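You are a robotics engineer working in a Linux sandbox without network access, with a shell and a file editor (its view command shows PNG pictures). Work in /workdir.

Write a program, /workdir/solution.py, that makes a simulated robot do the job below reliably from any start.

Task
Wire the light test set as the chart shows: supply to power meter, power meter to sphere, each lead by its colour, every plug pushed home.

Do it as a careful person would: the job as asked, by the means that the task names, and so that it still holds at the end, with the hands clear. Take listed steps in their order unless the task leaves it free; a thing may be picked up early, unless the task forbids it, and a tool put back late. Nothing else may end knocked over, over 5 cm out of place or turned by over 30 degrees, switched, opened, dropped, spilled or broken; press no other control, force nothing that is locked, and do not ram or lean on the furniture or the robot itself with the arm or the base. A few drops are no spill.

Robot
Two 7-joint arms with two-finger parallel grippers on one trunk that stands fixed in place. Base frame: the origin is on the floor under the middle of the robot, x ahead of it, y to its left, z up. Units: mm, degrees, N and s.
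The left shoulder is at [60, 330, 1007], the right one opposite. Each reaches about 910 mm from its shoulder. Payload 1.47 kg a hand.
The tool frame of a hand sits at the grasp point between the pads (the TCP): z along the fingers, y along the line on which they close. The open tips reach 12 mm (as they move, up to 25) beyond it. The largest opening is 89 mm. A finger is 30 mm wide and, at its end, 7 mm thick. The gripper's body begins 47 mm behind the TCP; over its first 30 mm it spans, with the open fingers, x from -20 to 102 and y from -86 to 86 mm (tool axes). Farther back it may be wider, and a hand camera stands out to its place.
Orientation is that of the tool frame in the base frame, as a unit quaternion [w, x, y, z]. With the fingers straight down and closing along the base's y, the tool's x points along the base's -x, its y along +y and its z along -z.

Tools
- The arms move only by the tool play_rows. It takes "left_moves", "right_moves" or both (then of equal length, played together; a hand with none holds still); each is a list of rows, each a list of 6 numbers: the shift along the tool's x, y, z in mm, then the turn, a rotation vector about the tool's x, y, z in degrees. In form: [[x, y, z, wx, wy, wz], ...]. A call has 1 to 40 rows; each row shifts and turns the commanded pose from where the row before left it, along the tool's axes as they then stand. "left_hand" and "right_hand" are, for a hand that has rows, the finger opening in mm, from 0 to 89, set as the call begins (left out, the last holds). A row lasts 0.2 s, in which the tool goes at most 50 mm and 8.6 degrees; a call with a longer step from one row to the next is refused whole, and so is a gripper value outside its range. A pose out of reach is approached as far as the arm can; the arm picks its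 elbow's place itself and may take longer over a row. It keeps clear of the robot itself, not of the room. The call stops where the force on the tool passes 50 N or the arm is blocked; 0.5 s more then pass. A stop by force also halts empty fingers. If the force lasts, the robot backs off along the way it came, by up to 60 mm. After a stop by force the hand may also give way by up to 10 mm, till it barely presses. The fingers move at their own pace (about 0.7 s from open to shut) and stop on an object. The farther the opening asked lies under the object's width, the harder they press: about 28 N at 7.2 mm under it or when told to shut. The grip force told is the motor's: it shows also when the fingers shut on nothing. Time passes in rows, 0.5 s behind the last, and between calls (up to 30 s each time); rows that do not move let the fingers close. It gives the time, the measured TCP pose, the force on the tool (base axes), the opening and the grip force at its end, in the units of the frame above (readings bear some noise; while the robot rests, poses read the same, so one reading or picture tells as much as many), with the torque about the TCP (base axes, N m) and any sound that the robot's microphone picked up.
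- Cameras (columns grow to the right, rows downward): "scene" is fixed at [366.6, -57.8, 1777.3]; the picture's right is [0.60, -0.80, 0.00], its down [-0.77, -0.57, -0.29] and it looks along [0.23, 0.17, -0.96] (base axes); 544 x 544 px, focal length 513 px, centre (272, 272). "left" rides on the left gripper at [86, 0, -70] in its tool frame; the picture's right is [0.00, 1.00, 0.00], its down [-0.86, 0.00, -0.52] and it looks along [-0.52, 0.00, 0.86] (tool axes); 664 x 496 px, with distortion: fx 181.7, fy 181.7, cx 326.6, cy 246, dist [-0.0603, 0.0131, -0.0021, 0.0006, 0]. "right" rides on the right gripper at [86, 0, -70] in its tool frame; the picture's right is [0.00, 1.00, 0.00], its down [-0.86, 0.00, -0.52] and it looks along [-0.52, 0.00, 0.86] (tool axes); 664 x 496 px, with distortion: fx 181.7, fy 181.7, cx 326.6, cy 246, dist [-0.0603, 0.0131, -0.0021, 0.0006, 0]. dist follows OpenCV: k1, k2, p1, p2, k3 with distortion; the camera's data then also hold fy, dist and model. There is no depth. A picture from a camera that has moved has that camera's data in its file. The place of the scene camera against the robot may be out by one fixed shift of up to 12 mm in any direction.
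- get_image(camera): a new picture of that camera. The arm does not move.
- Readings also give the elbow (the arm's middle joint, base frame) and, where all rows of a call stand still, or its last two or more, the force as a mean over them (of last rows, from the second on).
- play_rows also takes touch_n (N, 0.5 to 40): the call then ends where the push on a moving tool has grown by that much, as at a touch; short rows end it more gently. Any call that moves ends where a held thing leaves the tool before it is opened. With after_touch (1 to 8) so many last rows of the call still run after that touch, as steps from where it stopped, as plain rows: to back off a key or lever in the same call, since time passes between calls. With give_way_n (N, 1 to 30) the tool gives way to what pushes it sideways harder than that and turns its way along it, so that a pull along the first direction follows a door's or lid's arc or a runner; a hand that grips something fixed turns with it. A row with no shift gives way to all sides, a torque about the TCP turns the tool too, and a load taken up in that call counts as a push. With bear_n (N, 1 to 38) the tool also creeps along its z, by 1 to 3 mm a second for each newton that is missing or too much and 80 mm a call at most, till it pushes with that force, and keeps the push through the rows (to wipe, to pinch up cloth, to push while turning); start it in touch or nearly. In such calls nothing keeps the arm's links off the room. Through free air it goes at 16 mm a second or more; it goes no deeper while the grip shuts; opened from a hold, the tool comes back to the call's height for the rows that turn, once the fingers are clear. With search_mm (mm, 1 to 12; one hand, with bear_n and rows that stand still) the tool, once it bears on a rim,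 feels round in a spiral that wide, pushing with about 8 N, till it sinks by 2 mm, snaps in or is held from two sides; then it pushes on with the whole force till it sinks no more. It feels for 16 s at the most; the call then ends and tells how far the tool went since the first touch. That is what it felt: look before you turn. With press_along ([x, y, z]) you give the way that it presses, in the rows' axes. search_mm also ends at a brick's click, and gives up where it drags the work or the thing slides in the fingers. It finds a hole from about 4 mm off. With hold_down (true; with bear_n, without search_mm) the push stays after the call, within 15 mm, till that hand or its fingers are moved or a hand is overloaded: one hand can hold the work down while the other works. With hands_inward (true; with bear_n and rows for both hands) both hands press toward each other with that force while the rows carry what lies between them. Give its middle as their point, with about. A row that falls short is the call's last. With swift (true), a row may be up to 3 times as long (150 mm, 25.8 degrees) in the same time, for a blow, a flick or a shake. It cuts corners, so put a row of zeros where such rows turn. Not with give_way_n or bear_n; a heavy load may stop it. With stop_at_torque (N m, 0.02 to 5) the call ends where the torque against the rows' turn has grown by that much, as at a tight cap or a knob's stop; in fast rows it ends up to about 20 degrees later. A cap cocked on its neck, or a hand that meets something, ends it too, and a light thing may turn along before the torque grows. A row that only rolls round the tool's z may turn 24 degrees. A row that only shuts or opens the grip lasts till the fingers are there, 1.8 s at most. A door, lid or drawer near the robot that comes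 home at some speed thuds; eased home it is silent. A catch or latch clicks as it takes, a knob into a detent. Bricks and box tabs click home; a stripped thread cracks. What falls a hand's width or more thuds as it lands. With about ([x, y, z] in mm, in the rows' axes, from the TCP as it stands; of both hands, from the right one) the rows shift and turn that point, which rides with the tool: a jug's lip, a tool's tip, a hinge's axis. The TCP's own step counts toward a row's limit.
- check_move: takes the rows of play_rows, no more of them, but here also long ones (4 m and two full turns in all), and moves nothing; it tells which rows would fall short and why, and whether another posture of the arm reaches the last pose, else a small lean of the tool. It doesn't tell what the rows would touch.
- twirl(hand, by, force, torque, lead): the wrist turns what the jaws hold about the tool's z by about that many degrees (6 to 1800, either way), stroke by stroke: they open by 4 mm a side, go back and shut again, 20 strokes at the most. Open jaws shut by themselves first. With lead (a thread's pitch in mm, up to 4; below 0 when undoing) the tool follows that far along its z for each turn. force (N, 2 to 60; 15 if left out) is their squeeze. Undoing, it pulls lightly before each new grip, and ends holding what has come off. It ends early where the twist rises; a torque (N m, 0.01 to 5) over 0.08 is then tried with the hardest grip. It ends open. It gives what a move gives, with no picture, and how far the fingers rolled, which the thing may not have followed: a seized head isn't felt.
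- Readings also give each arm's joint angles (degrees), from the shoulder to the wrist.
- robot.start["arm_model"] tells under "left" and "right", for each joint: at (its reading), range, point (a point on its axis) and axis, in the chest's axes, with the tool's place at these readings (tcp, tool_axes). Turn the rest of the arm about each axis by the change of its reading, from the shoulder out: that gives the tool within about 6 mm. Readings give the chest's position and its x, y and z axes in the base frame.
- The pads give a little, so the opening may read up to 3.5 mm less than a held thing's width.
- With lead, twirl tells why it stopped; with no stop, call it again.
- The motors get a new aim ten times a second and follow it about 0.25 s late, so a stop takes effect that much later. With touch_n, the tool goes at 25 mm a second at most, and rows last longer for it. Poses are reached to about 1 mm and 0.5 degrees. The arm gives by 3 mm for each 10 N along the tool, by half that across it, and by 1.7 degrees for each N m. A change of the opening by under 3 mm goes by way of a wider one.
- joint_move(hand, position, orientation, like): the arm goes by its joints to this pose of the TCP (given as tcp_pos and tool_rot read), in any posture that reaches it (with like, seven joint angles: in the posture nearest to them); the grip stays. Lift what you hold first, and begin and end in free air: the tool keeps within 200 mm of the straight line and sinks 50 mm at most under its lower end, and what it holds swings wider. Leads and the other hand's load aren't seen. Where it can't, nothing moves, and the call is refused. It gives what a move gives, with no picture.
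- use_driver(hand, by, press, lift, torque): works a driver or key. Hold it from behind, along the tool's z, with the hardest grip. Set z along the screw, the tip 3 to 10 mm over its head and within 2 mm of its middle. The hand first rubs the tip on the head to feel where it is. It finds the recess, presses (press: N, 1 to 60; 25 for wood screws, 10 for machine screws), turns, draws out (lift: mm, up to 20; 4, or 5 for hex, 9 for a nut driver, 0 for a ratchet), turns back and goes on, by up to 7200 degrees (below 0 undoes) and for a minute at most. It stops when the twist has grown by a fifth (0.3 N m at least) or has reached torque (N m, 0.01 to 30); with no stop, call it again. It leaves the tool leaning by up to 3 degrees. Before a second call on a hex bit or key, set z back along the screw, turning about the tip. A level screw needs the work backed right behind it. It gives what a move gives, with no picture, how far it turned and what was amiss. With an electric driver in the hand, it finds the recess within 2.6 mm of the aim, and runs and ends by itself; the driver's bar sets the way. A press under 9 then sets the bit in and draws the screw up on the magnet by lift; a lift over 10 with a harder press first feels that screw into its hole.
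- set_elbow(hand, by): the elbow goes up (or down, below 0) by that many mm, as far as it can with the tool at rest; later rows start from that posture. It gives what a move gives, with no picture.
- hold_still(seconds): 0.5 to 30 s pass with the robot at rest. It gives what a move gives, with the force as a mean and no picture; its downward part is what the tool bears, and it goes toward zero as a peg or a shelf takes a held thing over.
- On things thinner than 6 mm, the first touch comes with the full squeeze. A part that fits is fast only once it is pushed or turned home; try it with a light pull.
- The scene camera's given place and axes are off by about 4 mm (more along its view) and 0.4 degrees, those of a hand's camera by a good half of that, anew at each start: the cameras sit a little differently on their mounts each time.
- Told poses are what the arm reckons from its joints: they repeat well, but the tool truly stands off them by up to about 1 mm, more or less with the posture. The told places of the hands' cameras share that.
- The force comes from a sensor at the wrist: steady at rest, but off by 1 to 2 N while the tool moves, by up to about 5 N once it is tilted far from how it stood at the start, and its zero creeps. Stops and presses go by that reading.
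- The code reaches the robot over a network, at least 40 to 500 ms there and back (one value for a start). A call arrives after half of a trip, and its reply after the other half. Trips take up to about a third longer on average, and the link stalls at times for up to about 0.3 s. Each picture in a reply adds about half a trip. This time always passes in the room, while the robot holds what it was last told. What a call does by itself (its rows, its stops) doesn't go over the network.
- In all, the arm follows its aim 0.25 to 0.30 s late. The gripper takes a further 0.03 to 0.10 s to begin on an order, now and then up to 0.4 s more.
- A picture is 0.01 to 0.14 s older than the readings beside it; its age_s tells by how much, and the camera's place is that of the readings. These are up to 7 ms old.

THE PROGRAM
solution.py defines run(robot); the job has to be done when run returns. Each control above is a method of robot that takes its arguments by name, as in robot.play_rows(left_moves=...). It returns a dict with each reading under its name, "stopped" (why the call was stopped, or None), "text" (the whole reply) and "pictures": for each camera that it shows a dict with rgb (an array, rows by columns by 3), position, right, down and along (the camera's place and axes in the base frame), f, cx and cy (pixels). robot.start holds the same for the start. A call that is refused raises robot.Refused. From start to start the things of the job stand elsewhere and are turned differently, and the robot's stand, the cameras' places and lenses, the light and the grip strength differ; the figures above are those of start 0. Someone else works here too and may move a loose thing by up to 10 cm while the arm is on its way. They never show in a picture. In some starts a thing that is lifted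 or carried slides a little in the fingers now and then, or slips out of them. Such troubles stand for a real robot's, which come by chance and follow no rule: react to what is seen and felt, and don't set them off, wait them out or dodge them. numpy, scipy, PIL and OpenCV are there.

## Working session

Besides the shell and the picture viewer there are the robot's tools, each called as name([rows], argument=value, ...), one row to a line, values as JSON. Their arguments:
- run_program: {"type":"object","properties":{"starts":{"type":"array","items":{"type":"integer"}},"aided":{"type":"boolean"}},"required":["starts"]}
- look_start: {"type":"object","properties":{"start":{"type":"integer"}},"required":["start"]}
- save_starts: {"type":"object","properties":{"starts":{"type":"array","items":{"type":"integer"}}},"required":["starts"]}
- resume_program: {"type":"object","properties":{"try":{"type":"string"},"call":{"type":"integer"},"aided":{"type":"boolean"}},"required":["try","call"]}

Start 0 reads:
time_s: 0.0
left_tcp_pos: [426.2, 179.4, 1072.9]
left_tool_rot: [-0.001, 0.001, 1.0, 0.0]
left_contact_force: [0.0, 0.0, 0.0]
left_ft_torque: [0.0, 0.0, 0.0]
left_gripper_width: 88.9
left_finger_force: 0.1
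left_joint angles: [73.6, -22.9, -41.7, 115.5, -15.1, 82.3, -143.8]
left_elbow: [71.1, 414.8, 1292.0]
right_tcp_pos: [369.2, -130.1, 1127.3]
right_tool_rot: [0.0, 0.0, 1.0, 0.0]
right_contact_force: [0.0, 0.0, 0.0]
right_ft_torque: [0.0, 0.0, 0.0]
right_gripper_width: 88.9
right_finger_force: 0.0
right_joint angles: [56.2, -21.3, -18.0, 110.5, -6.4, 89.9, -140.6]
right_elbow: [39.8, -389.1, 1298.0]
chest position: [0.0, -0.1, 1006.9]
chest axes: [[1.0, 0.0, 0.0], [0.0, 1.0, 0.0], [0.0, 0.0, 1.0]]
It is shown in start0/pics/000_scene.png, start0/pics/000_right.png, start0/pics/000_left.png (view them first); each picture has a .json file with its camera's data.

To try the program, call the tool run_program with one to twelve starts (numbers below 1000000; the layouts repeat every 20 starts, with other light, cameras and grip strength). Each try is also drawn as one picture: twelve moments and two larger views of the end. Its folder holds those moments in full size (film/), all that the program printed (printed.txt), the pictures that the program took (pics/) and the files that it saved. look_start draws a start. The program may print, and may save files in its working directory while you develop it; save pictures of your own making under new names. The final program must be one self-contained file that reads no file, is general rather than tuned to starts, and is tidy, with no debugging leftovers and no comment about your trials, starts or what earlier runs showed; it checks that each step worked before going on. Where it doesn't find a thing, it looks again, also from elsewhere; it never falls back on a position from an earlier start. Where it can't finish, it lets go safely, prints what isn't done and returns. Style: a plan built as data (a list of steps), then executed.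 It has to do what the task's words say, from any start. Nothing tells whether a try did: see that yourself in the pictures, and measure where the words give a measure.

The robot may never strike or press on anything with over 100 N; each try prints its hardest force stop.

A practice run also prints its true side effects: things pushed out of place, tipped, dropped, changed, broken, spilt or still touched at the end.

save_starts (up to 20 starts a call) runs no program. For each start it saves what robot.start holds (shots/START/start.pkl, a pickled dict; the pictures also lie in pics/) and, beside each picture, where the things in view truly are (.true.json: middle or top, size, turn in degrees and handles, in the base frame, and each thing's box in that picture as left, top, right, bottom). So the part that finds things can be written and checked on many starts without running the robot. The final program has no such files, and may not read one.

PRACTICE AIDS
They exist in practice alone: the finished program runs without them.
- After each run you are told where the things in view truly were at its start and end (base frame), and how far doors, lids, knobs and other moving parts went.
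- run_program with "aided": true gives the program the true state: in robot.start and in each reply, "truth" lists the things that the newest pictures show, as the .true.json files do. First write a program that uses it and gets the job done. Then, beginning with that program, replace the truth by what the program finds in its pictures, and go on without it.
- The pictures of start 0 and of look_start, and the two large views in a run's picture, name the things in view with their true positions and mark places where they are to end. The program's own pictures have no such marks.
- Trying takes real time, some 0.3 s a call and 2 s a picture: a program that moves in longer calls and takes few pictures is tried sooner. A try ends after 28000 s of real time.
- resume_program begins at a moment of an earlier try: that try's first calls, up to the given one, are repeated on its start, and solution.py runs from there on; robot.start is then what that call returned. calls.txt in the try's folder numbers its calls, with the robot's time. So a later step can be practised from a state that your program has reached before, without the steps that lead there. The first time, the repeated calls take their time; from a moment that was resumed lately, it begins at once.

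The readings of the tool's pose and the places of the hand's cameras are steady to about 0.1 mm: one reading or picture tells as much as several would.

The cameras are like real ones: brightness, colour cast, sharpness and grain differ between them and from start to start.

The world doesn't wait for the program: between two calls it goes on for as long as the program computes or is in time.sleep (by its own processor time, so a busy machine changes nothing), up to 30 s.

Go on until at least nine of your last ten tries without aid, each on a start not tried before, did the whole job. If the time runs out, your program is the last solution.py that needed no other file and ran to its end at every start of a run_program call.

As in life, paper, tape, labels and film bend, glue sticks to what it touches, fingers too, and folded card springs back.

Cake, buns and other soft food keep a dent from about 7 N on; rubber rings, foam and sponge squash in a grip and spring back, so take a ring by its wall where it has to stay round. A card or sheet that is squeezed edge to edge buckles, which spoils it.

```bash
cd /workdir; ls -laR . | head -50; cat start0/pics/*.json; nproc; free -g; python3 -c "import cv2, scipy, numpy, sys; print(cv2.__version__, scipy.__version__, numpy.__version__, sys.version)"
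```

```text
.:
total 16
drwxr-xr-x  4 agent agent 4096 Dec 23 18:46 .
drwxr-xr-x 22 root  root  4096 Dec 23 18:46 ..
drwxr-xr-x  2 agent agent 4096 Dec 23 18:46 pics
drwxr-xr-x  3 agent agent 4096 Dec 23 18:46 start0

./pics:
total 8
drwxr-xr-x 2 agent agent 4096 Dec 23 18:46 .
drwxr-xr-x 4 agent agent 4096 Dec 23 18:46 ..

./start0:
total 12
drwxr-xr-x 3 agent agent 4096 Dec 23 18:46 .
drwxr-xr-x 4 agent agent 4096 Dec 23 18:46 ..
drwxr-xr-x 2 agent agent 4096 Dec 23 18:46 pics

./start0/pics:
total 1284
drwxr-xr-x 2 agent agent   4096 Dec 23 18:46 .
drwxr-xr-x 3 agent agent   4096 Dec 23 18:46 ..
-rw-r--r-- 1 agent agent    274 Jan  1  1970 000_left.json
-rw-r--r-- 1 agent agent 440623 Jan  1  1970 000_left.png
-rw-r--r-- 1 agent agent    274 Jan  1  1970 000_right.json
-rw-r--r-- 1 agent agent 430641 Jan  1  1970 000_right.png
-rw-r--r-- 1 agent agent    194 Jan  1  1970 000_scene.json
-rw-r--r-- 1 agent agent 417462 Jan  1  1970 000_scene.png
{"position": [340.0, 179.5, 1143.5], "right": [0.0008, 1.0, -0.0003], "down": [0.8567, -0.0006, 0.5159], "along": [0.5159, -0.0007, -0.8567], "f": 181.7, "cx": 326.6, "cy": 246.0, "fy": 181.7, "dist": [-0.0603, 0.0131, -0.0021, 0.0006, 0], "model": "radial", "age_s": 0.076}{"position": [283.6, -130.9, 1197.5], "right": [-0.0003, 1.0, -0.0001], "down": [0.8562, 0.0003, 0.5166], "along": [0.5166, 0.0001, -0.8562], "f": 181.7, "cx": 326.6, "cy": 246.0, "fy": 181.7, "dist": [-0.0603, 0.0131, -0.0021, 0.0006, 0], "model": "radial", "age_s": 0.105}{"position": [366.6, -57.8, 1777.3], "right": [0.5993, -0.8005, 0.0], "down": [-0.7671, -0.5743, -0.286], "along": [0.229, 0.1714, -0.9582], "f": 512.7, "cx": 272.0, "cy": 272.0, "age_s": 0.097}2
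               total        used        free      shared  buff/cache   available
Mem:               3           0           3           0           0           3
Swap:              0           0           0
4.12.0 1.16.1 2.3.5 3.13.15 (main, Aug  5 2026, 12:25:43) [GCC 15.3.0]
```

View /workdir/start0/pics/000_scene.png

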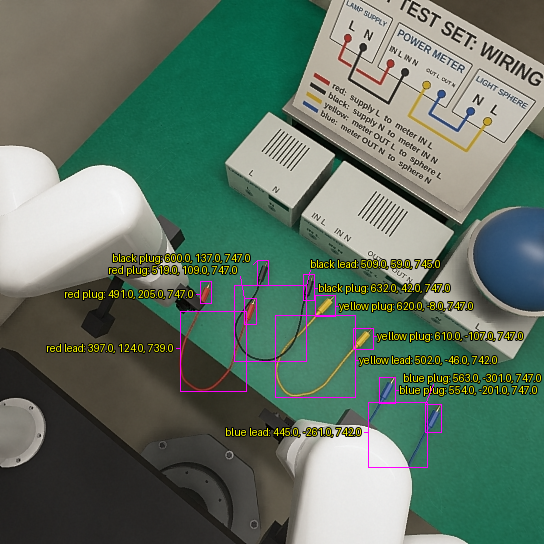

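View /workdir/start0/pics/000_right.png

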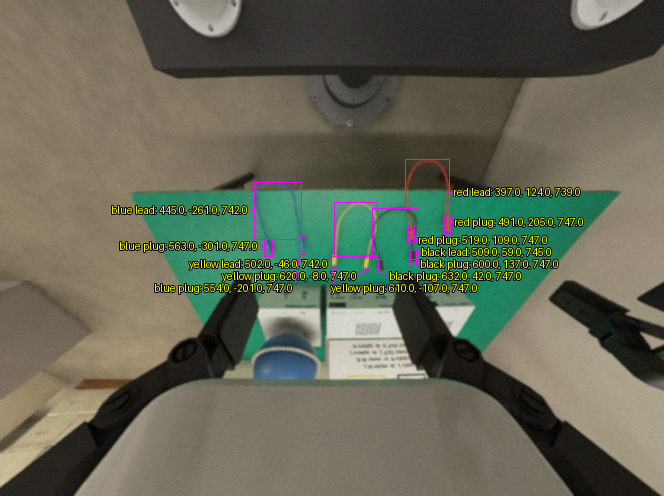

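View /workdir/start0/pics/000_left.png

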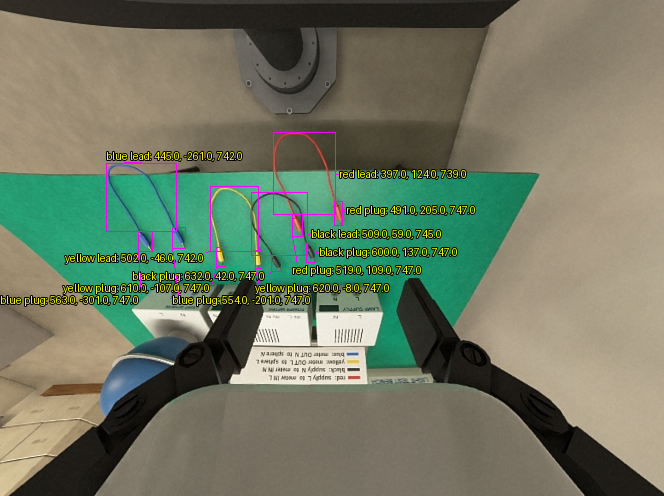

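save_starts(starts=[0,1,2,3,4,5,6,7,8,9,10,11,12,13,14,15,16,17,18,19])

```text
shots/0: start.pkl, pics/000_scene.true.json, pics/000_right.true.json, pics/000_left.true.json
shots/1: start.pkl, pics/000_scene.true.json, pics/000_right.true.json, pics/000_left.true.json
shots/2: start.pkl, pics/000_scene.true.json, pics/000_right.true.json, pics/000_left.true.json
shots/3: start.pkl, pics/000_scene.true.json, pics/000_right.true.json, pics/000_left.true.json
shots/4: start.pkl, pics/000_scene.true.json, pics/000_right.true.json, pics/000_left.true.json
shots/5: start.pkl, pics/000_scene.true.json, pics/000_right.true.json, pics/000_left.true.json
shots/6: start.pkl, pics/000_scene.true.json, pics/000_right.true.json, pics/000_left.true.json
shots/7: start.pkl, pics/000_scene.true.json, pics/000_right.true.json, pics/000_left.true.json
shots/8: start.pkl, pics/000_scene.true.json, pics/000_right.true.json, pics/000_left.true.json
shots/9: start.pkl, pics/000_scene.true.json, pics/000_right.true.json, pics/000_left.true.json
shots/10: start.pkl, pics/000_scene.true.json, pics/000_right.true.json, pics/000_left.true.json
shots/11: start.pkl, pics/000_scene.true.json, pics/000_right.true.json, pics/000_left.true.json
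shots/12: start.pkl, pics/000_scene.true.json, pics/000_right.true.json, pics/000_left.true.json
shots/13: start.pkl, pics/000_scene.true.json, pics/000_right.true.json, pics/000_left.true.json
shots/14: start.pkl, pics/000_scene.true.json, pics/000_right.true.json, pics/000_left.true.json
shots/15: start.pkl, pics/000_scene.true.json, pics/000_right.true.json, pics/000_left.true.json
shots/16: start.pkl, pics/000_scene.true.json, pics/000_right.true.json, pics/000_left.true.json
shots/17: start.pkl, pics/000_scene.true.json, pics/000_right.true.json, pics/000_left.true.json
shots/18: start.pkl, pics/000_scene.true.json, pics/000_right.true.json, pics/000_left.true.json
shots/19: start.pkl, pics/000_scene.true.json, pics/000_right.true.json, pics/000_left.true.json
```

```bash
cd /workdir; ls -la shots/0 shots/0/pics; cat shots/0/pics/000_scene.true.json; echo; python3 -c "
import pickle
d=pickle.load(open('shots/0/start.pkl','rb'))
for k,v in d.items():
    if k=='pictures':
        for c,p in v.items():
            print(c,{a:(b if a!='rgb' else b.shape) for a,b in p.items()})
    else: print(k,repr(v))
"
```

```text
shots/0:
total 2816
drwxr-xr-x  3 agent agent    4096 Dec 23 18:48 .
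drwxr-xr-x 22 agent agent    4096 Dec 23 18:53 ..
drwxr-xr-x  2 agent agent    4096 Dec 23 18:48 pics
-rw-r--r--  1 agent agent 2868778 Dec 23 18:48 start.pkl

shots/0/pics:
total 1308
drwxr-xr-x 2 agent agent   4096 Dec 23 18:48 .
drwxr-xr-x 3 agent agent   4096 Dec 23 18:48 ..
-rw-r--r-- 1 agent agent    274 Jan  1  1970 000_left.json
-rw-r--r-- 1 agent agent 447190 Jan  1  1970 000_left.png
-rw-r--r-- 1 agent agent   2208 Jan  1  1970 000_left.true.json
-rw-r--r-- 1 agent agent    274 Jan  1  1970 000_right.json
-rw-r--r-- 1 agent agent 439401 Jan  1  1970 000_right.png
-rw-r--r-- 1 agent agent   2208 Jan  1  1970 000_right.true.json
-rw-r--r-- 1 agent agent    194 Jan  1  1970 000_scene.json
-rw-r--r-- 1 agent agent 413668 Jan  1  1970 000_scene.png
-rw-r--r-- 1 agent agent   2208 Jan  1  1970 000_scene.true.json
{"time_s": 0.0, "things": [{"name": "red lead", "centre": [397.0, 124.0, 739.0], "corners": [[494.0, 101.0, 747.0], [465.0, 197.0, 747.0], [334.0, 136.0, 732.0], [350.0, 79.0, 735.0]], "top_z": 747.0, "box": [180, 311, 246, 391]}, {"name": "red plug", "centre": [491.0, 205.0, 747.0], "size": [14.0, 14.0, 58.0], "yaw": -73.0, "tilt": 90, "foot_top_z": [740.0, 754.0], "box": [200, 281, 211, 303]}, {"name": "red plug", "centre": [519.0, 109.0, 747.0], "size": [14.0, 14.0, 58.0], "yaw": -73.0, "tilt": 90, "foot_top_z": [739.0, 754.0], "box": [244, 298, 256, 324]}, {"name": "black lead", "centre": [509.0, 59.0, 745.0], "corners": [[606.0, 33.0, 747.0], [574.0, 128.0, 747.0], [451.0, 83.0, 746.0], [478.0, 7.0, 745.0]], "top_z": 747.0, "box": [234, 285, 306, 361]}, {"name": "black plug", "centre": [600.0, 137.0, 747.0], "size": [14.0, 14.0, 58.0], "yaw": -71.0, "tilt": 90, "foot_top_z": [739.0, 754.0], "box": [257, 260, 268, 285]}, {"name": "black plug", "centre":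 [632.0, 42.0, 747.0], "size": [14.0, 14.0, 58.0], "yaw": -71.0, "tilt": 90, "foot_top_z": [739.0, 754.0], "box": [303, 274, 314, 300]}, {"name": "yellow lead", "centre": [502.0, -46.0, 742.0], "corners": [[594.0, -5.0, 747.0], [452.0, -7.0, 742.0], [439.0, -65.0, 742.0], [583.0, -104.0, 747.0]], "top_z": 747.0, "box": [275, 315, 355, 397]}, {"name": "yellow plug", "centre": [620.0, -8.0, 747.0], "size": [14.0, 14.0, 58.0], "yaw": -96.0, "tilt": 90, "foot_top_z": [739.0, 754.0], "box": [315, 295, 335, 316]}, {"name": "yellow plug", "centre": [610.0, -107.0, 747.0], "size": [14.0, 14.0, 58.0], "yaw": -96.0, "tilt": 90, "foot_top_z": [739.0, 754.0], "box": [353, 328, 373, 349]}, {"name": "blue lead", "centre": [445.0, -261.0, 742.0], "corners": [[536.0, -303.0, 747.0], [527.0, -203.0, 747.0], [394.0, -225.0, 742.0], [396.0, -303.0, 742.0]], "top_z": 747.0, "box": [368, 402, 427, 467]}, {"name": "blue plug", "centre": [554.0, -201.0, 747.0], "size": [14.0, 14.0, 58.0], "yaw": -85.0, "tilt": 90, "foot_top_z": [740.0, 754.0], "box": [379, 377, 395, 403]}, {"name": "blue plug", "centre": [563.0, -301.0, 747.0], "size": [14.0, 14.0, 58.0], "yaw": -85.0, "tilt": 90, "foot_top_z": [739.0, 754.0], "box": [425, 404, 441, 432]}]}
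stopped None
text 'time_s: 0.0\nleft_tcp_pos: [426.2, 179.4, 1072.9]\nleft_tool_rot: [-0.001, 0.001, 1.0, 0.0]\nleft_contact_force: [0.0, 0.0, 0.0]\nleft_ft_torque: [0.0, 0.0, 0.0]\nleft_gripper_width: 88.9\nleft_finger_force: 0.1\nleft_joint angles: [73.6, -22.9, -41.7, 115.5, -15.1, 82.3, -143.8]\nleft_elbow: [71.1, 414.8, 1292.0]\nright_tcp_pos: [369.2, -130.1, 1127.3]\nright_tool_rot: [0.0, 0.0, 1.0, 0.0]\nright_contact_force: [0.0, 0.0, 0.0]\nright_ft_torque: [0.0, 0.0, 0.0]\nright_gripper_width: 88.9\nright_finger_force: 0.0\nright_joint angles: [56.2, -21.3, -18.0, 110.5, -6.4, 89.9, -140.6]\nright_elbow: [39.8, -389.1, 1298.0]\nchest position: [0.0, -0.1, 1006.9]\nchest axes: [[1.0, 0.0, 0.0], [0.0, 1.0, 0.0], [0.0, 0.0, 1.0]]'
time_s 0.0
left_tcp_pos [426.2, 179.4, 1072.9]
left_tool_rot [-0.001, 0.001, 1.0, 0.0]
left_contact_force [0.0, 0.0, 0.0]
left_ft_torque [0.0, 0.0, 0.0]
left_gripper_width 88.9
left_finger_force 0.1
left_joint angles [73.6, -22.9, -41.7, 115.5, -15.1, 82.3, -143.8]
left_elbow [71.1, 414.8, 1292.0]
right_tcp_pos [369.2, -130.1, 1127.3]
right_tool_rot [0.0, 0.0, 1.0, 0.0]
right_contact_force [0.0, 0.0, 0.0]
right_ft_torque [0.0, 0.0, 0.0]
right_gripper_width 88.9
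right_finger_force 0.0
right_joint angles [56.2, -21.3, -18.0, 110.5, -6.4, 89.9, -140.6]
right_elbow [39.8, -389.1, 1298.0]
chest position [0.0, -0.1, 1006.9]
chest axes [[1.0, 0.0, 0.0], [0.0, 1.0, 0.0], [0.0, 0.0, 1.0]]
scene {'position': array([ 366.6,  -57.8, 1777.3]), 'right': array([ 0.5993, -0.8005,  0.    ]), 'down': array([-0.7671, -0.5743, -0.286 ]), 'along': array([ 0.229 ,  0.1714, -0.9582]), 'f': 512.7, 'cx': 272.0, 'cy': 272.0, 'age_s': 0.097, 'rgb': (544, 544, 3)}
right {'position': array([ 283.6, -130.9, 1197.5]), 'right': array([-3.e-04,  1.e+00, -1.e-04]), 'down': array([8.562e-01, 3.000e-04, 5.166e-01]), 'along': array([ 5.166e-01,  1.000e-04, -8.562e-01]), 'f': 181.7, 'cx': 326.6, 'cy': 246.0, 'fy': 181.7, 'dist': array([-0.0603,  0.0131, -0.0021,  0.0006,  0.    ]), 'model': 'radial', 'age_s': 0.105, 'rgb': (496, 664, 3)}
left {'position': array([ 340. ,  179.5, 1143.5]), 'right': array([ 8.e-04,  1.e+00, -3.e-04]), 'down': array([ 8.567e-01, -6.000e-04,  5.159e-01]), 'along': array([ 5.159e-01, -7.000e-04, -8.567e-01]), 'f': 181.7, 'cx': 326.6, 'cy': 246.0, 'fy': 181.7, 'dist': array([-0.0603,  0.0131, -0.0021,  0.0006,  0.    ]), 'model': 'radial', 'age_s': 0.076, 'rgb': (496, 664, 3)}
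arm_model {'left': {'at': [73.56, -22.9, -41.74, 115.54, -15.09, 82.3, -143.84], 'range': [[-175.0, 175.0], [-116.0, 118.0], [-175.0, 175.0], [-3.0, 181.0], [-175.0, 175.0], [-95.0, 178.0], [-175.0, 175.0]], 'point': [[60.0, 330.0, 0.0], [60.0, 330.0, 0.0], [27.7, 439.3, 269.9], [71.5, 414.6, 285.2], [365.3, 224.4, 312.9], [365.3, 224.4, 312.9], [426.5, 179.5, 215.8]], 'axis': [[0.0, 0.0, -1.0], [0.9591, 0.2831, 0.0], [0.1101, -0.3732, -0.9212], [0.542, 0.7994, -0.259], [-0.7992, 0.5857, 0.1353], [0.591, 0.8067, -0.0011], [0.0017, 0.0002, 1.0]], 'slides': [False, False, False, False, False, False, False], 'tcp': [426.2, 179.4, 66.0], 'tool_axes': [[-1.0, 0.0011, 0.0017], [0.0011, 1.0, -0.0002], [-0.0017, -0.0002, -1.0]]}, 'right': {'at': [56.2, -21.33, -18.02, 110.51, -6.45, 89.88, -140.64], 'range': [[-175.0, 175.0], [-116.0, 118.0], [-175.0, 175.0], [-3.0, 181.0], [-175.0, 175.0], [-95.0, 178.0], [-175.0, 175.0]], 'point': [[60.0, -330.0, 0.0], [60.0, -330.0, 0.0], [0.7, -418.6, 272.9], [40.1, -388.9, 291.1], [310.6, -178.4, 367.3], [310.6, -178.4, 367.3], [369.3, -130.2, 270.3]], 'axis': [[0.0, 0.0, 1.0], [-0.831, 0.5563, 0.0], [-0.2023, -0.3023, 0.9315], [-0.6299, 0.7685, 0.1125], [0.7732, 0.6342, -0.0023], [-0.6342, 0.7732, 0.0003], [-0.0004, 0.0, -1.0]], 'slides': [False, False, False, False, False, False, False], 'tcp': [369.2, -130.2, 120.5], 'tool_axes': [[-1.0, 0.0001, 0.0004], [0.0001, 1.0, 0.0], [-0.0004, 0.0, -1.0]]}}
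```

```bash
cd /workdir; mkdir -p dev; cat > dev/mont.py <<'E'
import sys, cv2, numpy as np
def mont(files, out, cols, scale=1.0, crop=None):
    ims=[]
    for f in files:
        im=cv2.imread(f)
        if crop: im=im[crop[1]:crop[3],crop[0]:crop[2]]
        im=cv2.resize(im,None,fx=scale,fy=scale,interpolation=cv2.INTER_CUBIC if scale>1 else cv2.INTER_AREA)
        cv2.putText(im,f[-32:],(2,12),0,0.4,(0,255,255),1)
        ims.append(im)
    h=max(i.shape[0] for i in ims); w=max(i.shape[1] for i in ims)
    rows=(len(ims)+cols-1)//cols
    M=np.zeros((rows*h,cols*w,3),np.uint8)
    for k,i in enumerate(ims):
        M[(k//cols)*h:(k//cols)*h+i.shape[0],(k%cols)*w:(k%cols)*w+i.shape[1]]=i
    cv2.imwrite(out,M)
if __name__=='__main__':
    mont(sys.argv[4:],sys.argv[1],int(sys.argv[2]),float(sys.argv[3]))
E
python3 dev/mont.py dev/m1.png 3 1 $(for i in 0 1 2 3 4 5; do echo shots/$i/pics/000_scene.png; done)
python3 dev/mont.py dev/m2.png 3 1 $(for i in 6 7 8 9 10 11; do echo shots/$i/pics/000_scene.png; done)
python3 dev/mont.py dev/m3.png 4 0.9 $(for i in 12 13 14 15 16 17 18 19; do echo shots/$i/pics/000_scene.png; done)
python3 - <<'E'
import pickle, json, numpy as np
for i in range(20):
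    d=pickle.load(open(f'shots/{i}/start.pkl','rb'))
    s=d['pictures']['scene']
    print(i,d['left_tcp_pos'],d['right_tcp_pos'],d['chest position'],s['position'],s['along'],s['f'],d['pictures']['left']['f'])
    t=json.load(open(f'shots/{i}/pics/000_scene.true.json'))
    print('    ',[(x['name'][:3],[int(v) for v in x['centre']],x.get('yaw')) for x in t['things'] if 'plug' in x['name']], set(x['name'] for x in t['things'] if 'plug' not in x['name'] and 'lead' not in x['name']))
E
```

```text
0 [426.2, 179.4, 1072.9] [369.2, -130.1, 1127.3] [0.0, -0.1, 1006.9] [ 366.6  -57.8 1777.3] [ 0.229   0.1714 -0.9582] 512.7 181.7
     [('red', [491, 205, 747], -73.0), ('red', [519, 109, 747], -73.0), ('bla', [600, 137, 747], -71.0), ('bla', [632, 42, 747], -71.0), ('yel', [620, -8, 747], -96.0), ('yel', [610, -107, 747], -96.0), ('blu', [554, -201, 747], -85.0), ('blu', [563, -301, 747], -85.0)] set()
1 [380.4, 93.5, 1064.5] [359.1, -156.5, 1109.0] [0.2, -0.2, 1007.0] [  76.1 -890.6 1661. ] [ 0.4095  0.663  -0.6267] 747.3 181.7
     [('red', [571, 277, 747], -105.0), ('red', [546, 180, 747], -105.0), ('bla', [556, -39, 747], -112.0), ('bla', [513, -127, 747], -114.0), ('yel', [605, -112, 747], -121.0), ('yel', [554, -198, 747], -121.0), ('blu', [565, -243, 747], -92.0), ('blu', [561, -343, 747], -92.0)] set()
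2 [390.3, 37.4, 1054.5] [396.5, -287.9, 1125.3] [0.2, -0.2, 1007.0] [ 225.8 -851.2 1409.7] [ 0.3413  0.7262 -0.5967] 624.5 181.7
     [('red', [544, 39, 747], -110.0), ('red', [508, -58, 747], -108.0), ('bla', [600, -28, 747], -100.0), ('bla', [584, -127, 747], -100.0), ('yel', [605, -185, 747], -114.0), ('yel', [564, -277, 747], -114.0), ('blu', [544, -373, 747], -68.0), ('blu', [581, -466, 747], -68.0)] set()
3 [369.5, 129.5, 1133.5] [395.1, -241.3, 1053.5] [0.1, -0.0, 1006.9] [  33.6 -747.9 1117.3] [ 0.544   0.7932 -0.2737] 579.8 181.7
     [('red', [592, 240, 747], -101.0), ('red', [573, 142, 747], -101.0), ('bla', [532, 100, 747], -83.0), ('bla', [544, 1, 747], -83.0), ('yel', [566, -119, 747], -80.0), ('yel', [583, -218, 747], -80.0), ('blu', [560, -286, 747], -88.0), ('blu', [564, -386, 747], -88.0)] set()
4 [415.6, 202.8, 1040.2] [441.3, -137.4, 1055.7] [0.1, 0.0, 1007.1] [ 452.9  750.8 1360.5] [ 0.1818 -0.8015 -0.5697] 444.4 181.7
     [('red', [648, 335, 747], -83.0), ('red', [660, 236, 747], -83.0), ('bla', [599, 109, 747], -71.0), ('bla', [631, 15, 747], -71.0), ('yel', [626, -48, 747], -72.0), ('yel', [656, -143, 747], -72.0), ('blu', [551, -210, 747], -73.0), ('blu', [581, -305, 747], -73.0)] set()
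5 [379.7, 95.7, 1125.9] [391.5, -246.5, 1087.4] [-0.2, 0.0, 1007.0] [  15.3 -831.6 1070.8] [ 0.5287  0.8214 -0.2139] 638.7 181.7
     [('red', [511, 172, 747], -86.0), ('red', [518, 72, 747], -86.0), ('bla', [470, 15, 747], -82.0), ('bla', [483, -84, 747], -82.0), ('yel', [520, -133, 747], -122.0), ('yel', [467, -218, 747], -122.0), ('blu', [514, -316, 747], -85.0), ('blu', [523, -416, 747], -85.0)] set()
6 [375.8, 110.6, 1074.7] [388.8, -251.8, 1102.9] [-0.1, -0.1, 1006.9] [ 203.9 -743.9 1375.2] [ 0.3974  0.7224 -0.5659] 578.9 181.7
     [('red', [554, 175, 747], -60.0), ('red', [603, 90, 747], -67.0), ('bla', [642, 19, 747], -108.0), ('bla', [608, -78, 747], -110.0), ('yel', [630, -121, 747], -89.0), ('yel', [631, -220, 747], -89.0), ('blu', [624, -309, 747], -70.0), ('blu', [658, -403, 747], -70.0)] set()
7 [378.7, 99.3, 1061.6] [332.2, -209.0, 1135.6] [-0.0, 0.0, 1007.0] [ 430.4 -110.7 1792.4] [ 0.134   0.0854 -0.9873] 486.5 181.7
     [('red', [521, 182, 747], -102.0), ('red', [500, 85, 747], -102.0), ('bla', [607, -84, 747], -93.0), ('bla', [601, -184, 747], -94.0), ('yel', [552, -134, 747], -86.0), ('yel', [550, -235, 747], -87.0), ('blu', [529, -305, 747], -124.0), ('blu', [480, -389, 747], -124.0)] set()
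8 [415.9, 203.9, 1062.2] [453.9, -91.5, 1039.3] [-0.2, 0.1, 1007.1] [ 135.9 -591.2 1389.8] [ 0.3868  0.7147 -0.5827] 608.6 181.7
     [('red', [550, 329, 747], -91.0), ('red', [548, 231, 747], -98.0), ('bla', [542, 182, 747], -103.0), ('bla', [507, 89, 747], -111.0), ('yel', [509, 20, 747], -75.0), ('yel', [536, -77, 747], -73.0), ('blu', [518, -162, 747], -108.0), ('blu', [454, -231, 747], -112.0)] set()
9 [385.1, 256.5, 1084.4] [369.0, -131.4, 1113.0] [-0.2, 0.1, 1007.0] [  -2.9 -621.  1208.8] [ 0.5673  0.7409 -0.3595] 715.6 181.7
     [('red', [415, 360, 747], -81.0), ('red', [431, 261, 747], -81.0), ('bla', [498, 150, 747], -82.0), ('bla', [513, 51, 747], -82.0), ('yel', [479, 7, 747], -75.0), ('yel', [505, -90, 747], -75.0), ('blu', [404, -59, 747], -96.0), ('blu', [388, -154, 747], -98.0)] set()
10 [457.7, 70.8, 1042.2] [406.1, -281.1, 1134.6] [-0.0, 0.0, 1007.1] [ 235.2 -738.9 1439.8] [ 0.3695  0.6883 -0.6243] 679.9 181.7
     [('red', [544, 189, 747], -86.0), ('red', [551, 90, 747], -86.0), ('bla', [493, 2, 747], -88.0), ('bla', [496, -98, 747], -88.0), ('yel', [513, -153, 747], -71.0), ('yel', [546, -247, 747], -71.0), ('blu', [441, -202, 747], -109.0), ('blu', [409, -296, 747], -109.0)] set()
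11 [373.9, 117.2, 1081.9] [417.9, -198.9, 1062.7] [-0.1, 0.0, 1006.8] [ 164.2 -716.7 1129.1] [ 0.4475  0.8461 -0.2896] 557.8 181.7
     [('red', [612, 318, 747], -96.0), ('red', [602, 219, 747], -96.0), ('bla', [606, 139, 747], -59.0), ('bla', [657, 53, 747], -59.0), ('yel', [615, -53, 747], -97.0), ('yel', [603, -152, 747], -97.0), ('blu', [652, -224, 747], -103.0), ('blu', [630, -321, 747], -103.0)] set()
12 [351.8, 171.6, 1127.6] [382.9, -82.5, 1054.9] [0.0, 0.0, 1006.8] [  42.7 -666.9 1161.6] [ 0.5109  0.7911 -0.3364] 655.0 181.7
     [('red', [419, 369, 747], -79.0), ('red', [439, 271, 747], -79.0), ('bla', [467, 166, 747], -72.0), ('bla', [497, 71, 747], -75.0), ('yel', [484, 9, 747], -115.0), ('yel', [445, -84, 747], -115.0), ('blu', [422, -152, 747], -105.0), ('blu', [396, -249, 747], -105.0)] set()
13 [441.9, 136.0, 1045.7] [419.6, -194.3, 1055.7] [0.0, 0.1, 1006.9] [ 217.4 -814.7 1165.3] [ 0.3465  0.8797 -0.3256] 567.6 181.7
     [('red', [586, 233, 747], -102.0), ('red', [566, 135, 747], -102.0), ('bla', [596, 55, 747], -93.0), ('bla', [590, -45, 747], -93.0), ('yel', [561, 6, 747], -98.0), ('yel', [548, -93, 747], -98.0), ('blu', [595, -248, 747], -83.0), ('blu', [607, -347, 747], -83.0)] set()
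14 [381.4, 88.3, 1133.1] [382.1, -261.8, 1058.8] [-0.1, 0.0, 1006.8] [  -4.6 -765.7 1174.1] [ 0.6142  0.7197 -0.3236] 661.7 181.7
     [('red', [561, 184, 747], -69.0), ('red', [597, 90, 747], -69.0), ('bla', [535, 14, 747], -88.0), ('bla', [538, -86, 747], -88.0), ('yel', [543, -148, 747], -58.0), ('yel', [597, -233, 747], -58.0), ('blu', [599, -353, 747], -125.0), ('blu', [542, -436, 747], -125.0)] set()
15 [381.4, 89.4, 1111.5] [404.5, -224.6, 1074.6] [0.1, 0.1, 1007.0] [ 239.4 -725.7 1391. ] [ 0.2704  0.7461 -0.6085] 553.0 181.7
     [('red', [501, 289, 747], -83.0), ('red', [513, 189, 747], -83.0), ('bla', [538, 63, 747], -124.0), ('bla', [483, -20, 747], -124.0), ('yel', [567, -96, 747], -104.0), ('yel', [543, -194, 747], -104.0), ('blu', [496, -262, 747], -71.0), ('blu', [529, -357, 747], -71.0)] set()
16 [343.5, 188.5, 1112.4] [424.9, -183.1, 1052.2] [0.1, -0.1, 1007.0] [ 133.6 -689.2 1073.2] [ 0.4726  0.8511 -0.2287] 565.6 181.7
     [('red', [603, 334, 747], -92.0), ('red', [599, 262, 747], -76.0), ('bla', [661, 182, 747], -113.0), ('bla', [621, 91, 747], -113.0), ('yel', [603, 28, 747], -122.0), ('yel', [550, -57, 747], -122.0), ('blu', [587, -171, 747], -75.0), ('blu', [613, -268, 747], -75.0)] set()
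17 [381.0, 90.7, 1087.1] [358.3, -157.9, 1111.2] [0.1, 0.0, 1007.0] [ 125.9 -659.4 1399.8] [ 0.4531  0.6697 -0.5884] 625.8 181.7
     [('red', [487, 227, 747], -97.0), ('red', [476, 127, 747], -98.0), ('bla', [595, 97, 747], -119.0), ('bla', [546, 10, 747], -119.0), ('yel', [554, -111, 747], -99.0), ('yel', [538, -210, 747], -98.0), ('blu', [543, -254, 747], -124.0), ('blu', [493, -344, 747], -121.0)] set()
18 [449.9, 109.6, 1051.5] [393.2, -243.3, 1043.4] [-0.0, 0.0, 1007.2] [  91.8 -731.1 1289.6] [ 0.5526  0.6893 -0.4685] 647.1 181.7
     [('red', [620, 213, 747], -90.0), ('red', [620, 113, 747], -90.0), ('bla', [572, 57, 747], -116.0), ('bla', [525, -35, 747], -117.0), ('yel', [605, -56, 747], -119.0), ('yel', [560, -145, 747], -119.0), ('blu', [522, -272, 747], -114.0), ('blu', [482, -364, 747], -114.0)] set()
19 [390.2, 250.3, 1123.3] [441.7, -139.8, 1041.5] [0.0, -0.0, 1007.0] [  34.7 -716.1 1130.9] [ 0.4794  0.8279 -0.291 ] 664.8 181.7
     [('red', [402, 244, 747], -64.0), ('red', [445, 154, 747], -66.0), ('bla', [543, 166, 747], -103.0), ('bla', [517, 69, 747], -106.0), ('yel', [496, 7, 747], -90.0), ('yel', [496, -93, 747], -90.0), ('blu', [483, -187, 747], -71.0), ('blu', [515, -281, 747], -71.0)] set()
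```

View /workdir/dev/m1.png

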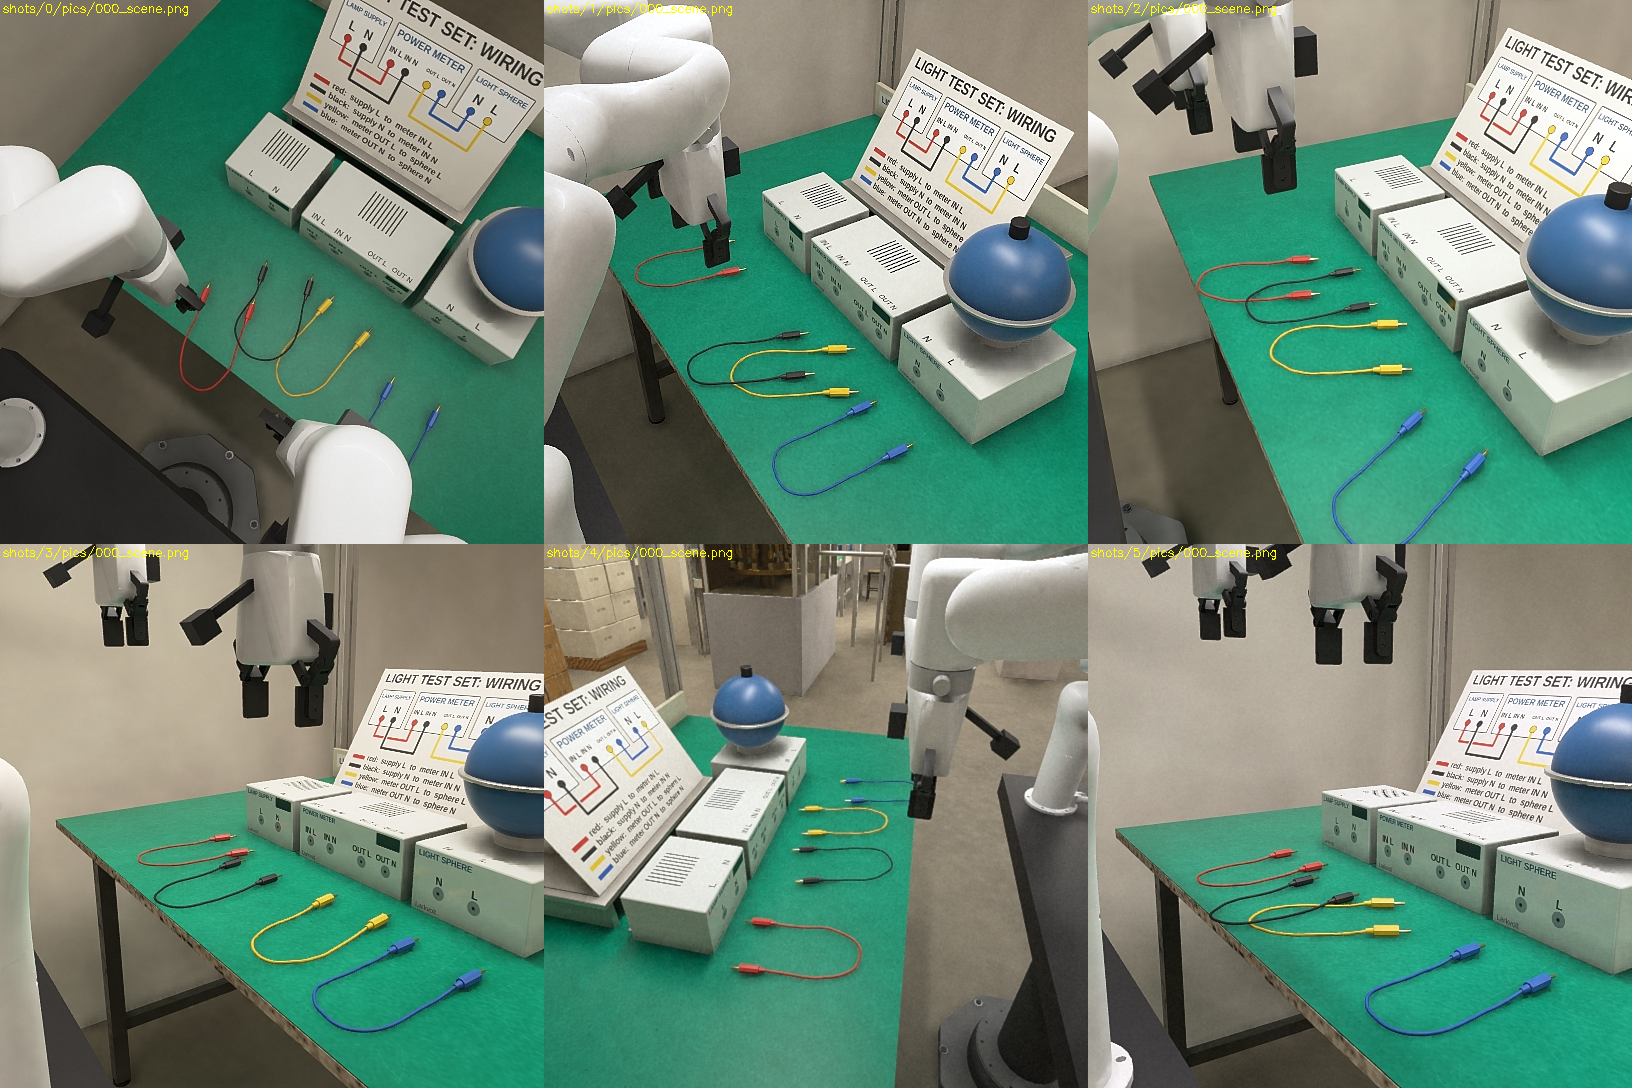

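View /workdir/dev/m2.png

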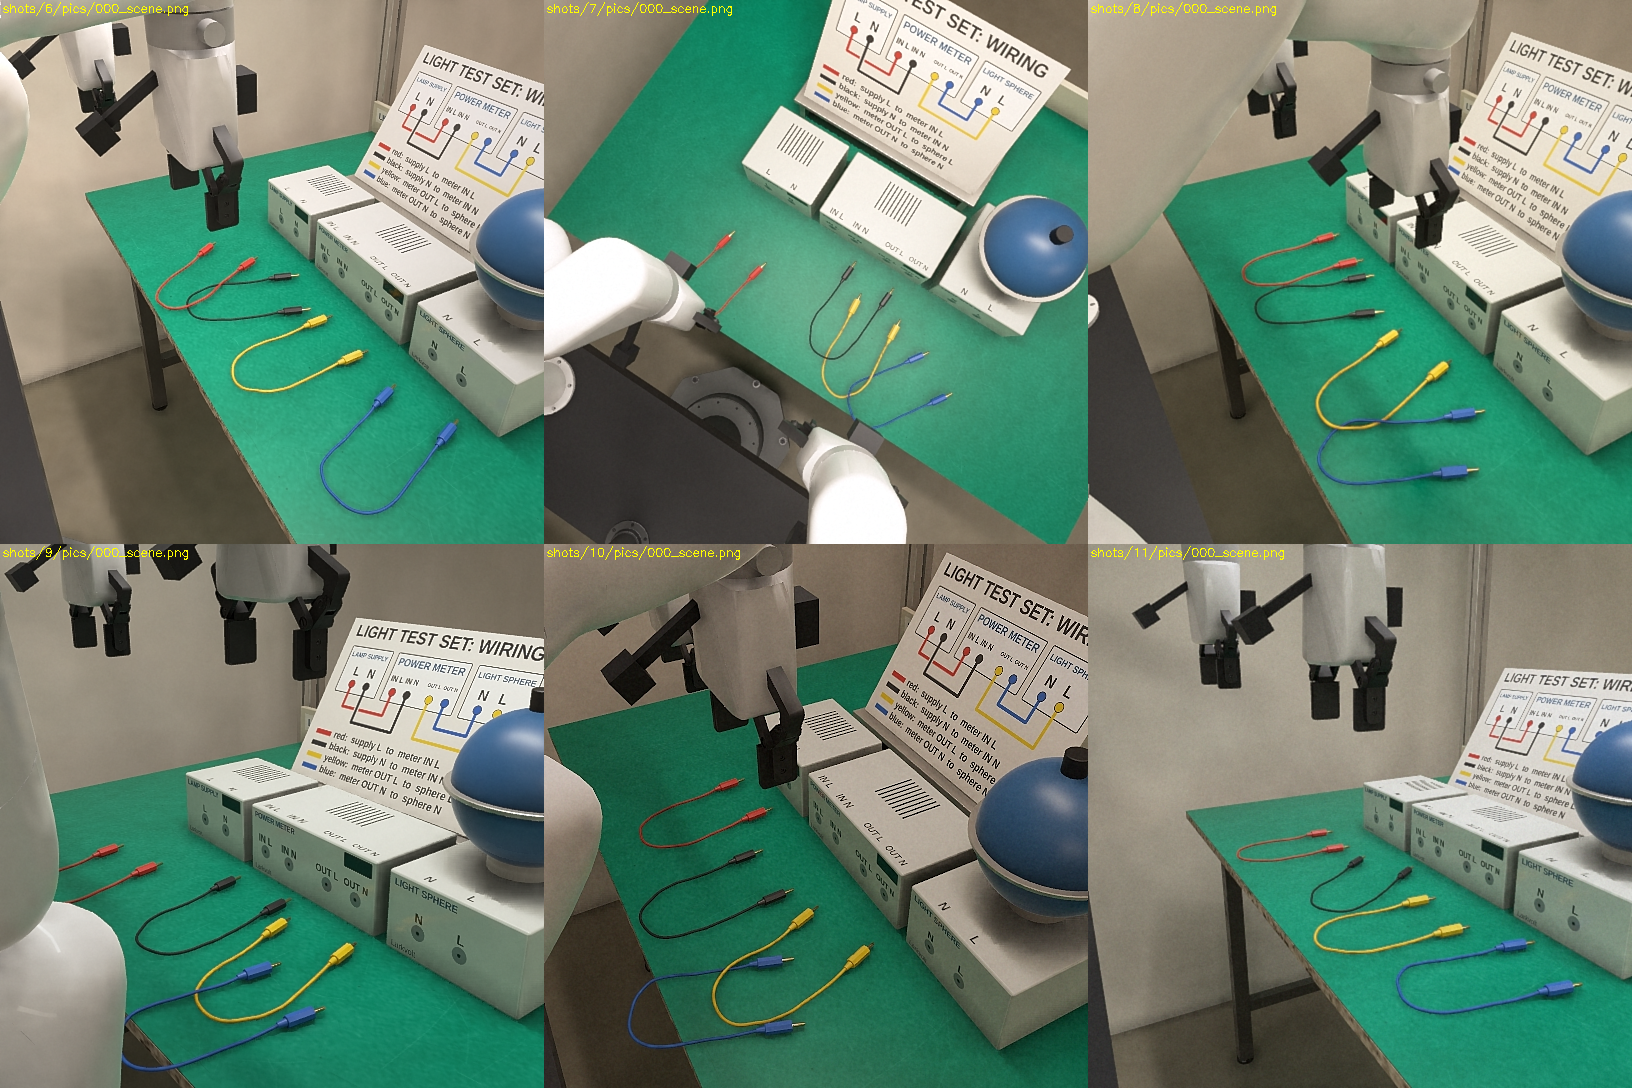

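View /workdir/dev/m3.png

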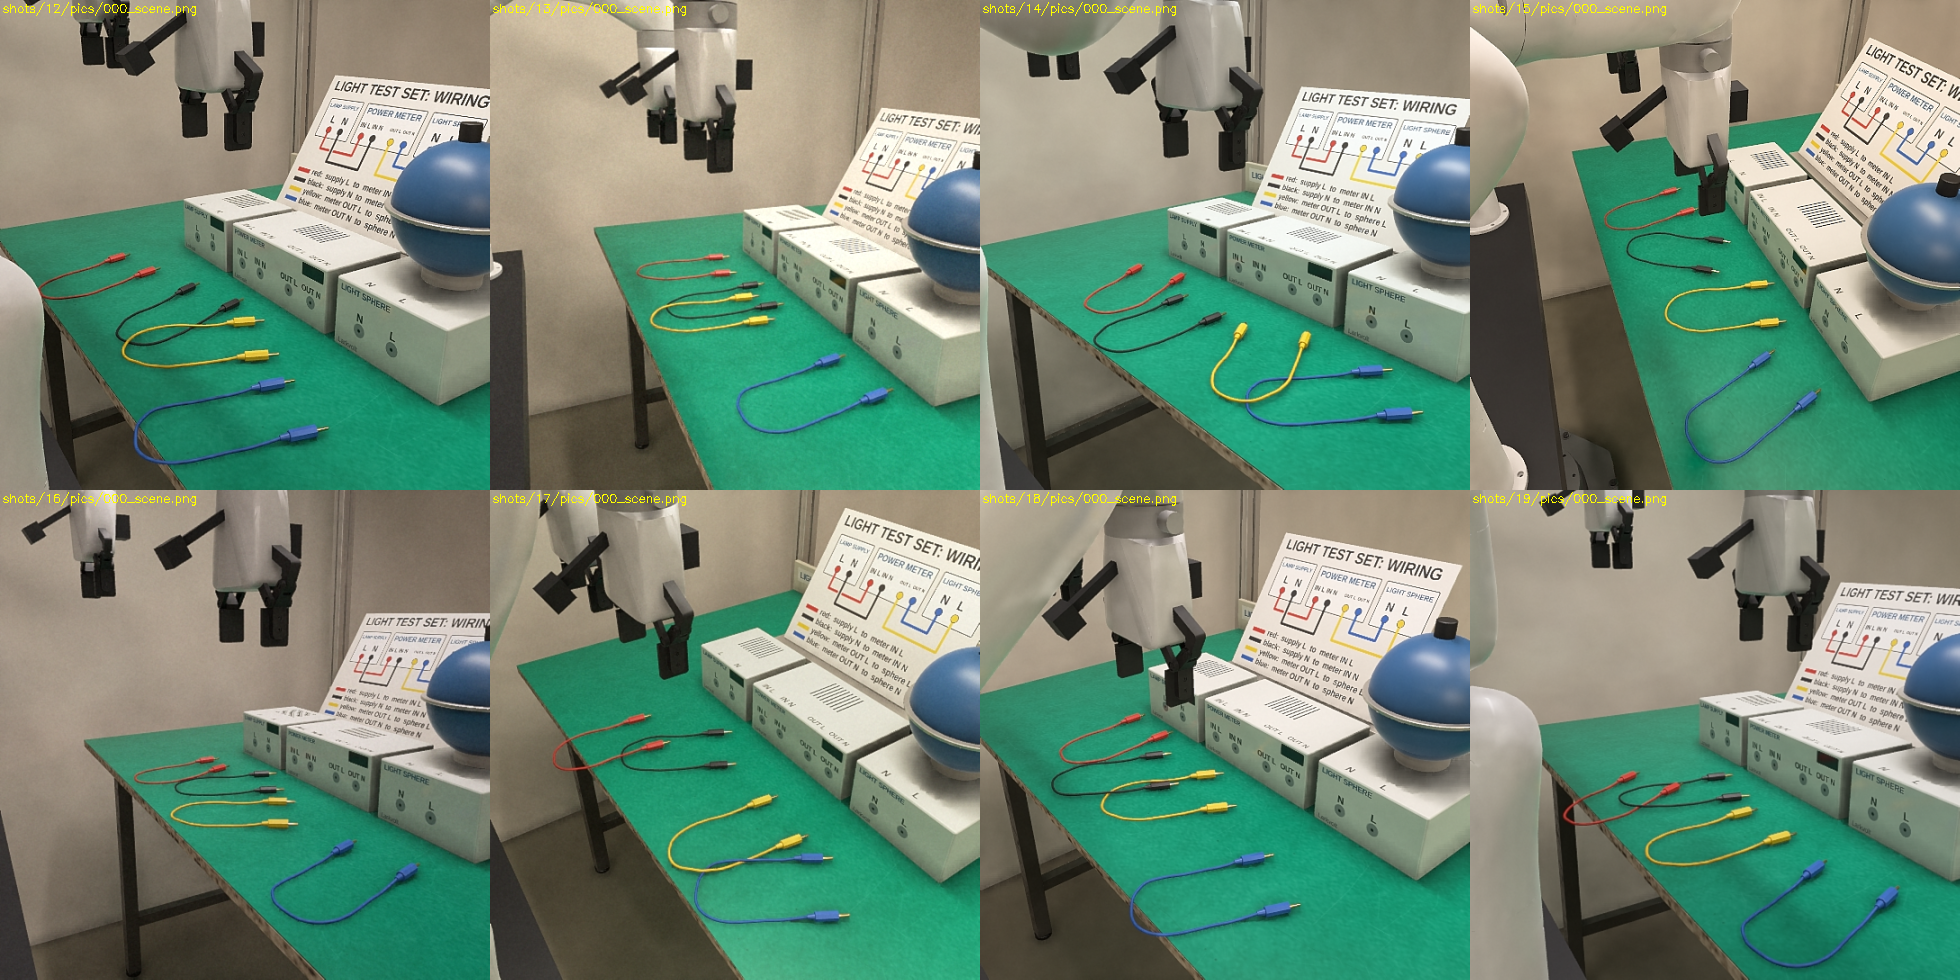

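```bash
cd /workdir; python3 - <<'E'
import cv2
im=cv2.imread('shots/9/pics/000_scene.png')[200:544,60:544]
cv2.imwrite('dev/z1.png',cv2.resize(im,None,fx=3.2,fy=3.2,interpolation=cv2.INTER_CUBIC))
im=cv2.imread('shots/3/pics/000_scene.png')[0:260,20:400]
cv2.imwrite('dev/z2.png',cv2.resize(im,None,fx=3.2,fy=3.2,interpolation=cv2.INTER_CUBIC))
E
python3 dev/mont.py dev/m4.png 3 1 $(for i in 4 8 13; do echo shots/$i/pics/000_left.png; done) $(for i in 4 8 13; do echo shots/$i/pics/000_right.png; done)
```

```text
(no output)
```

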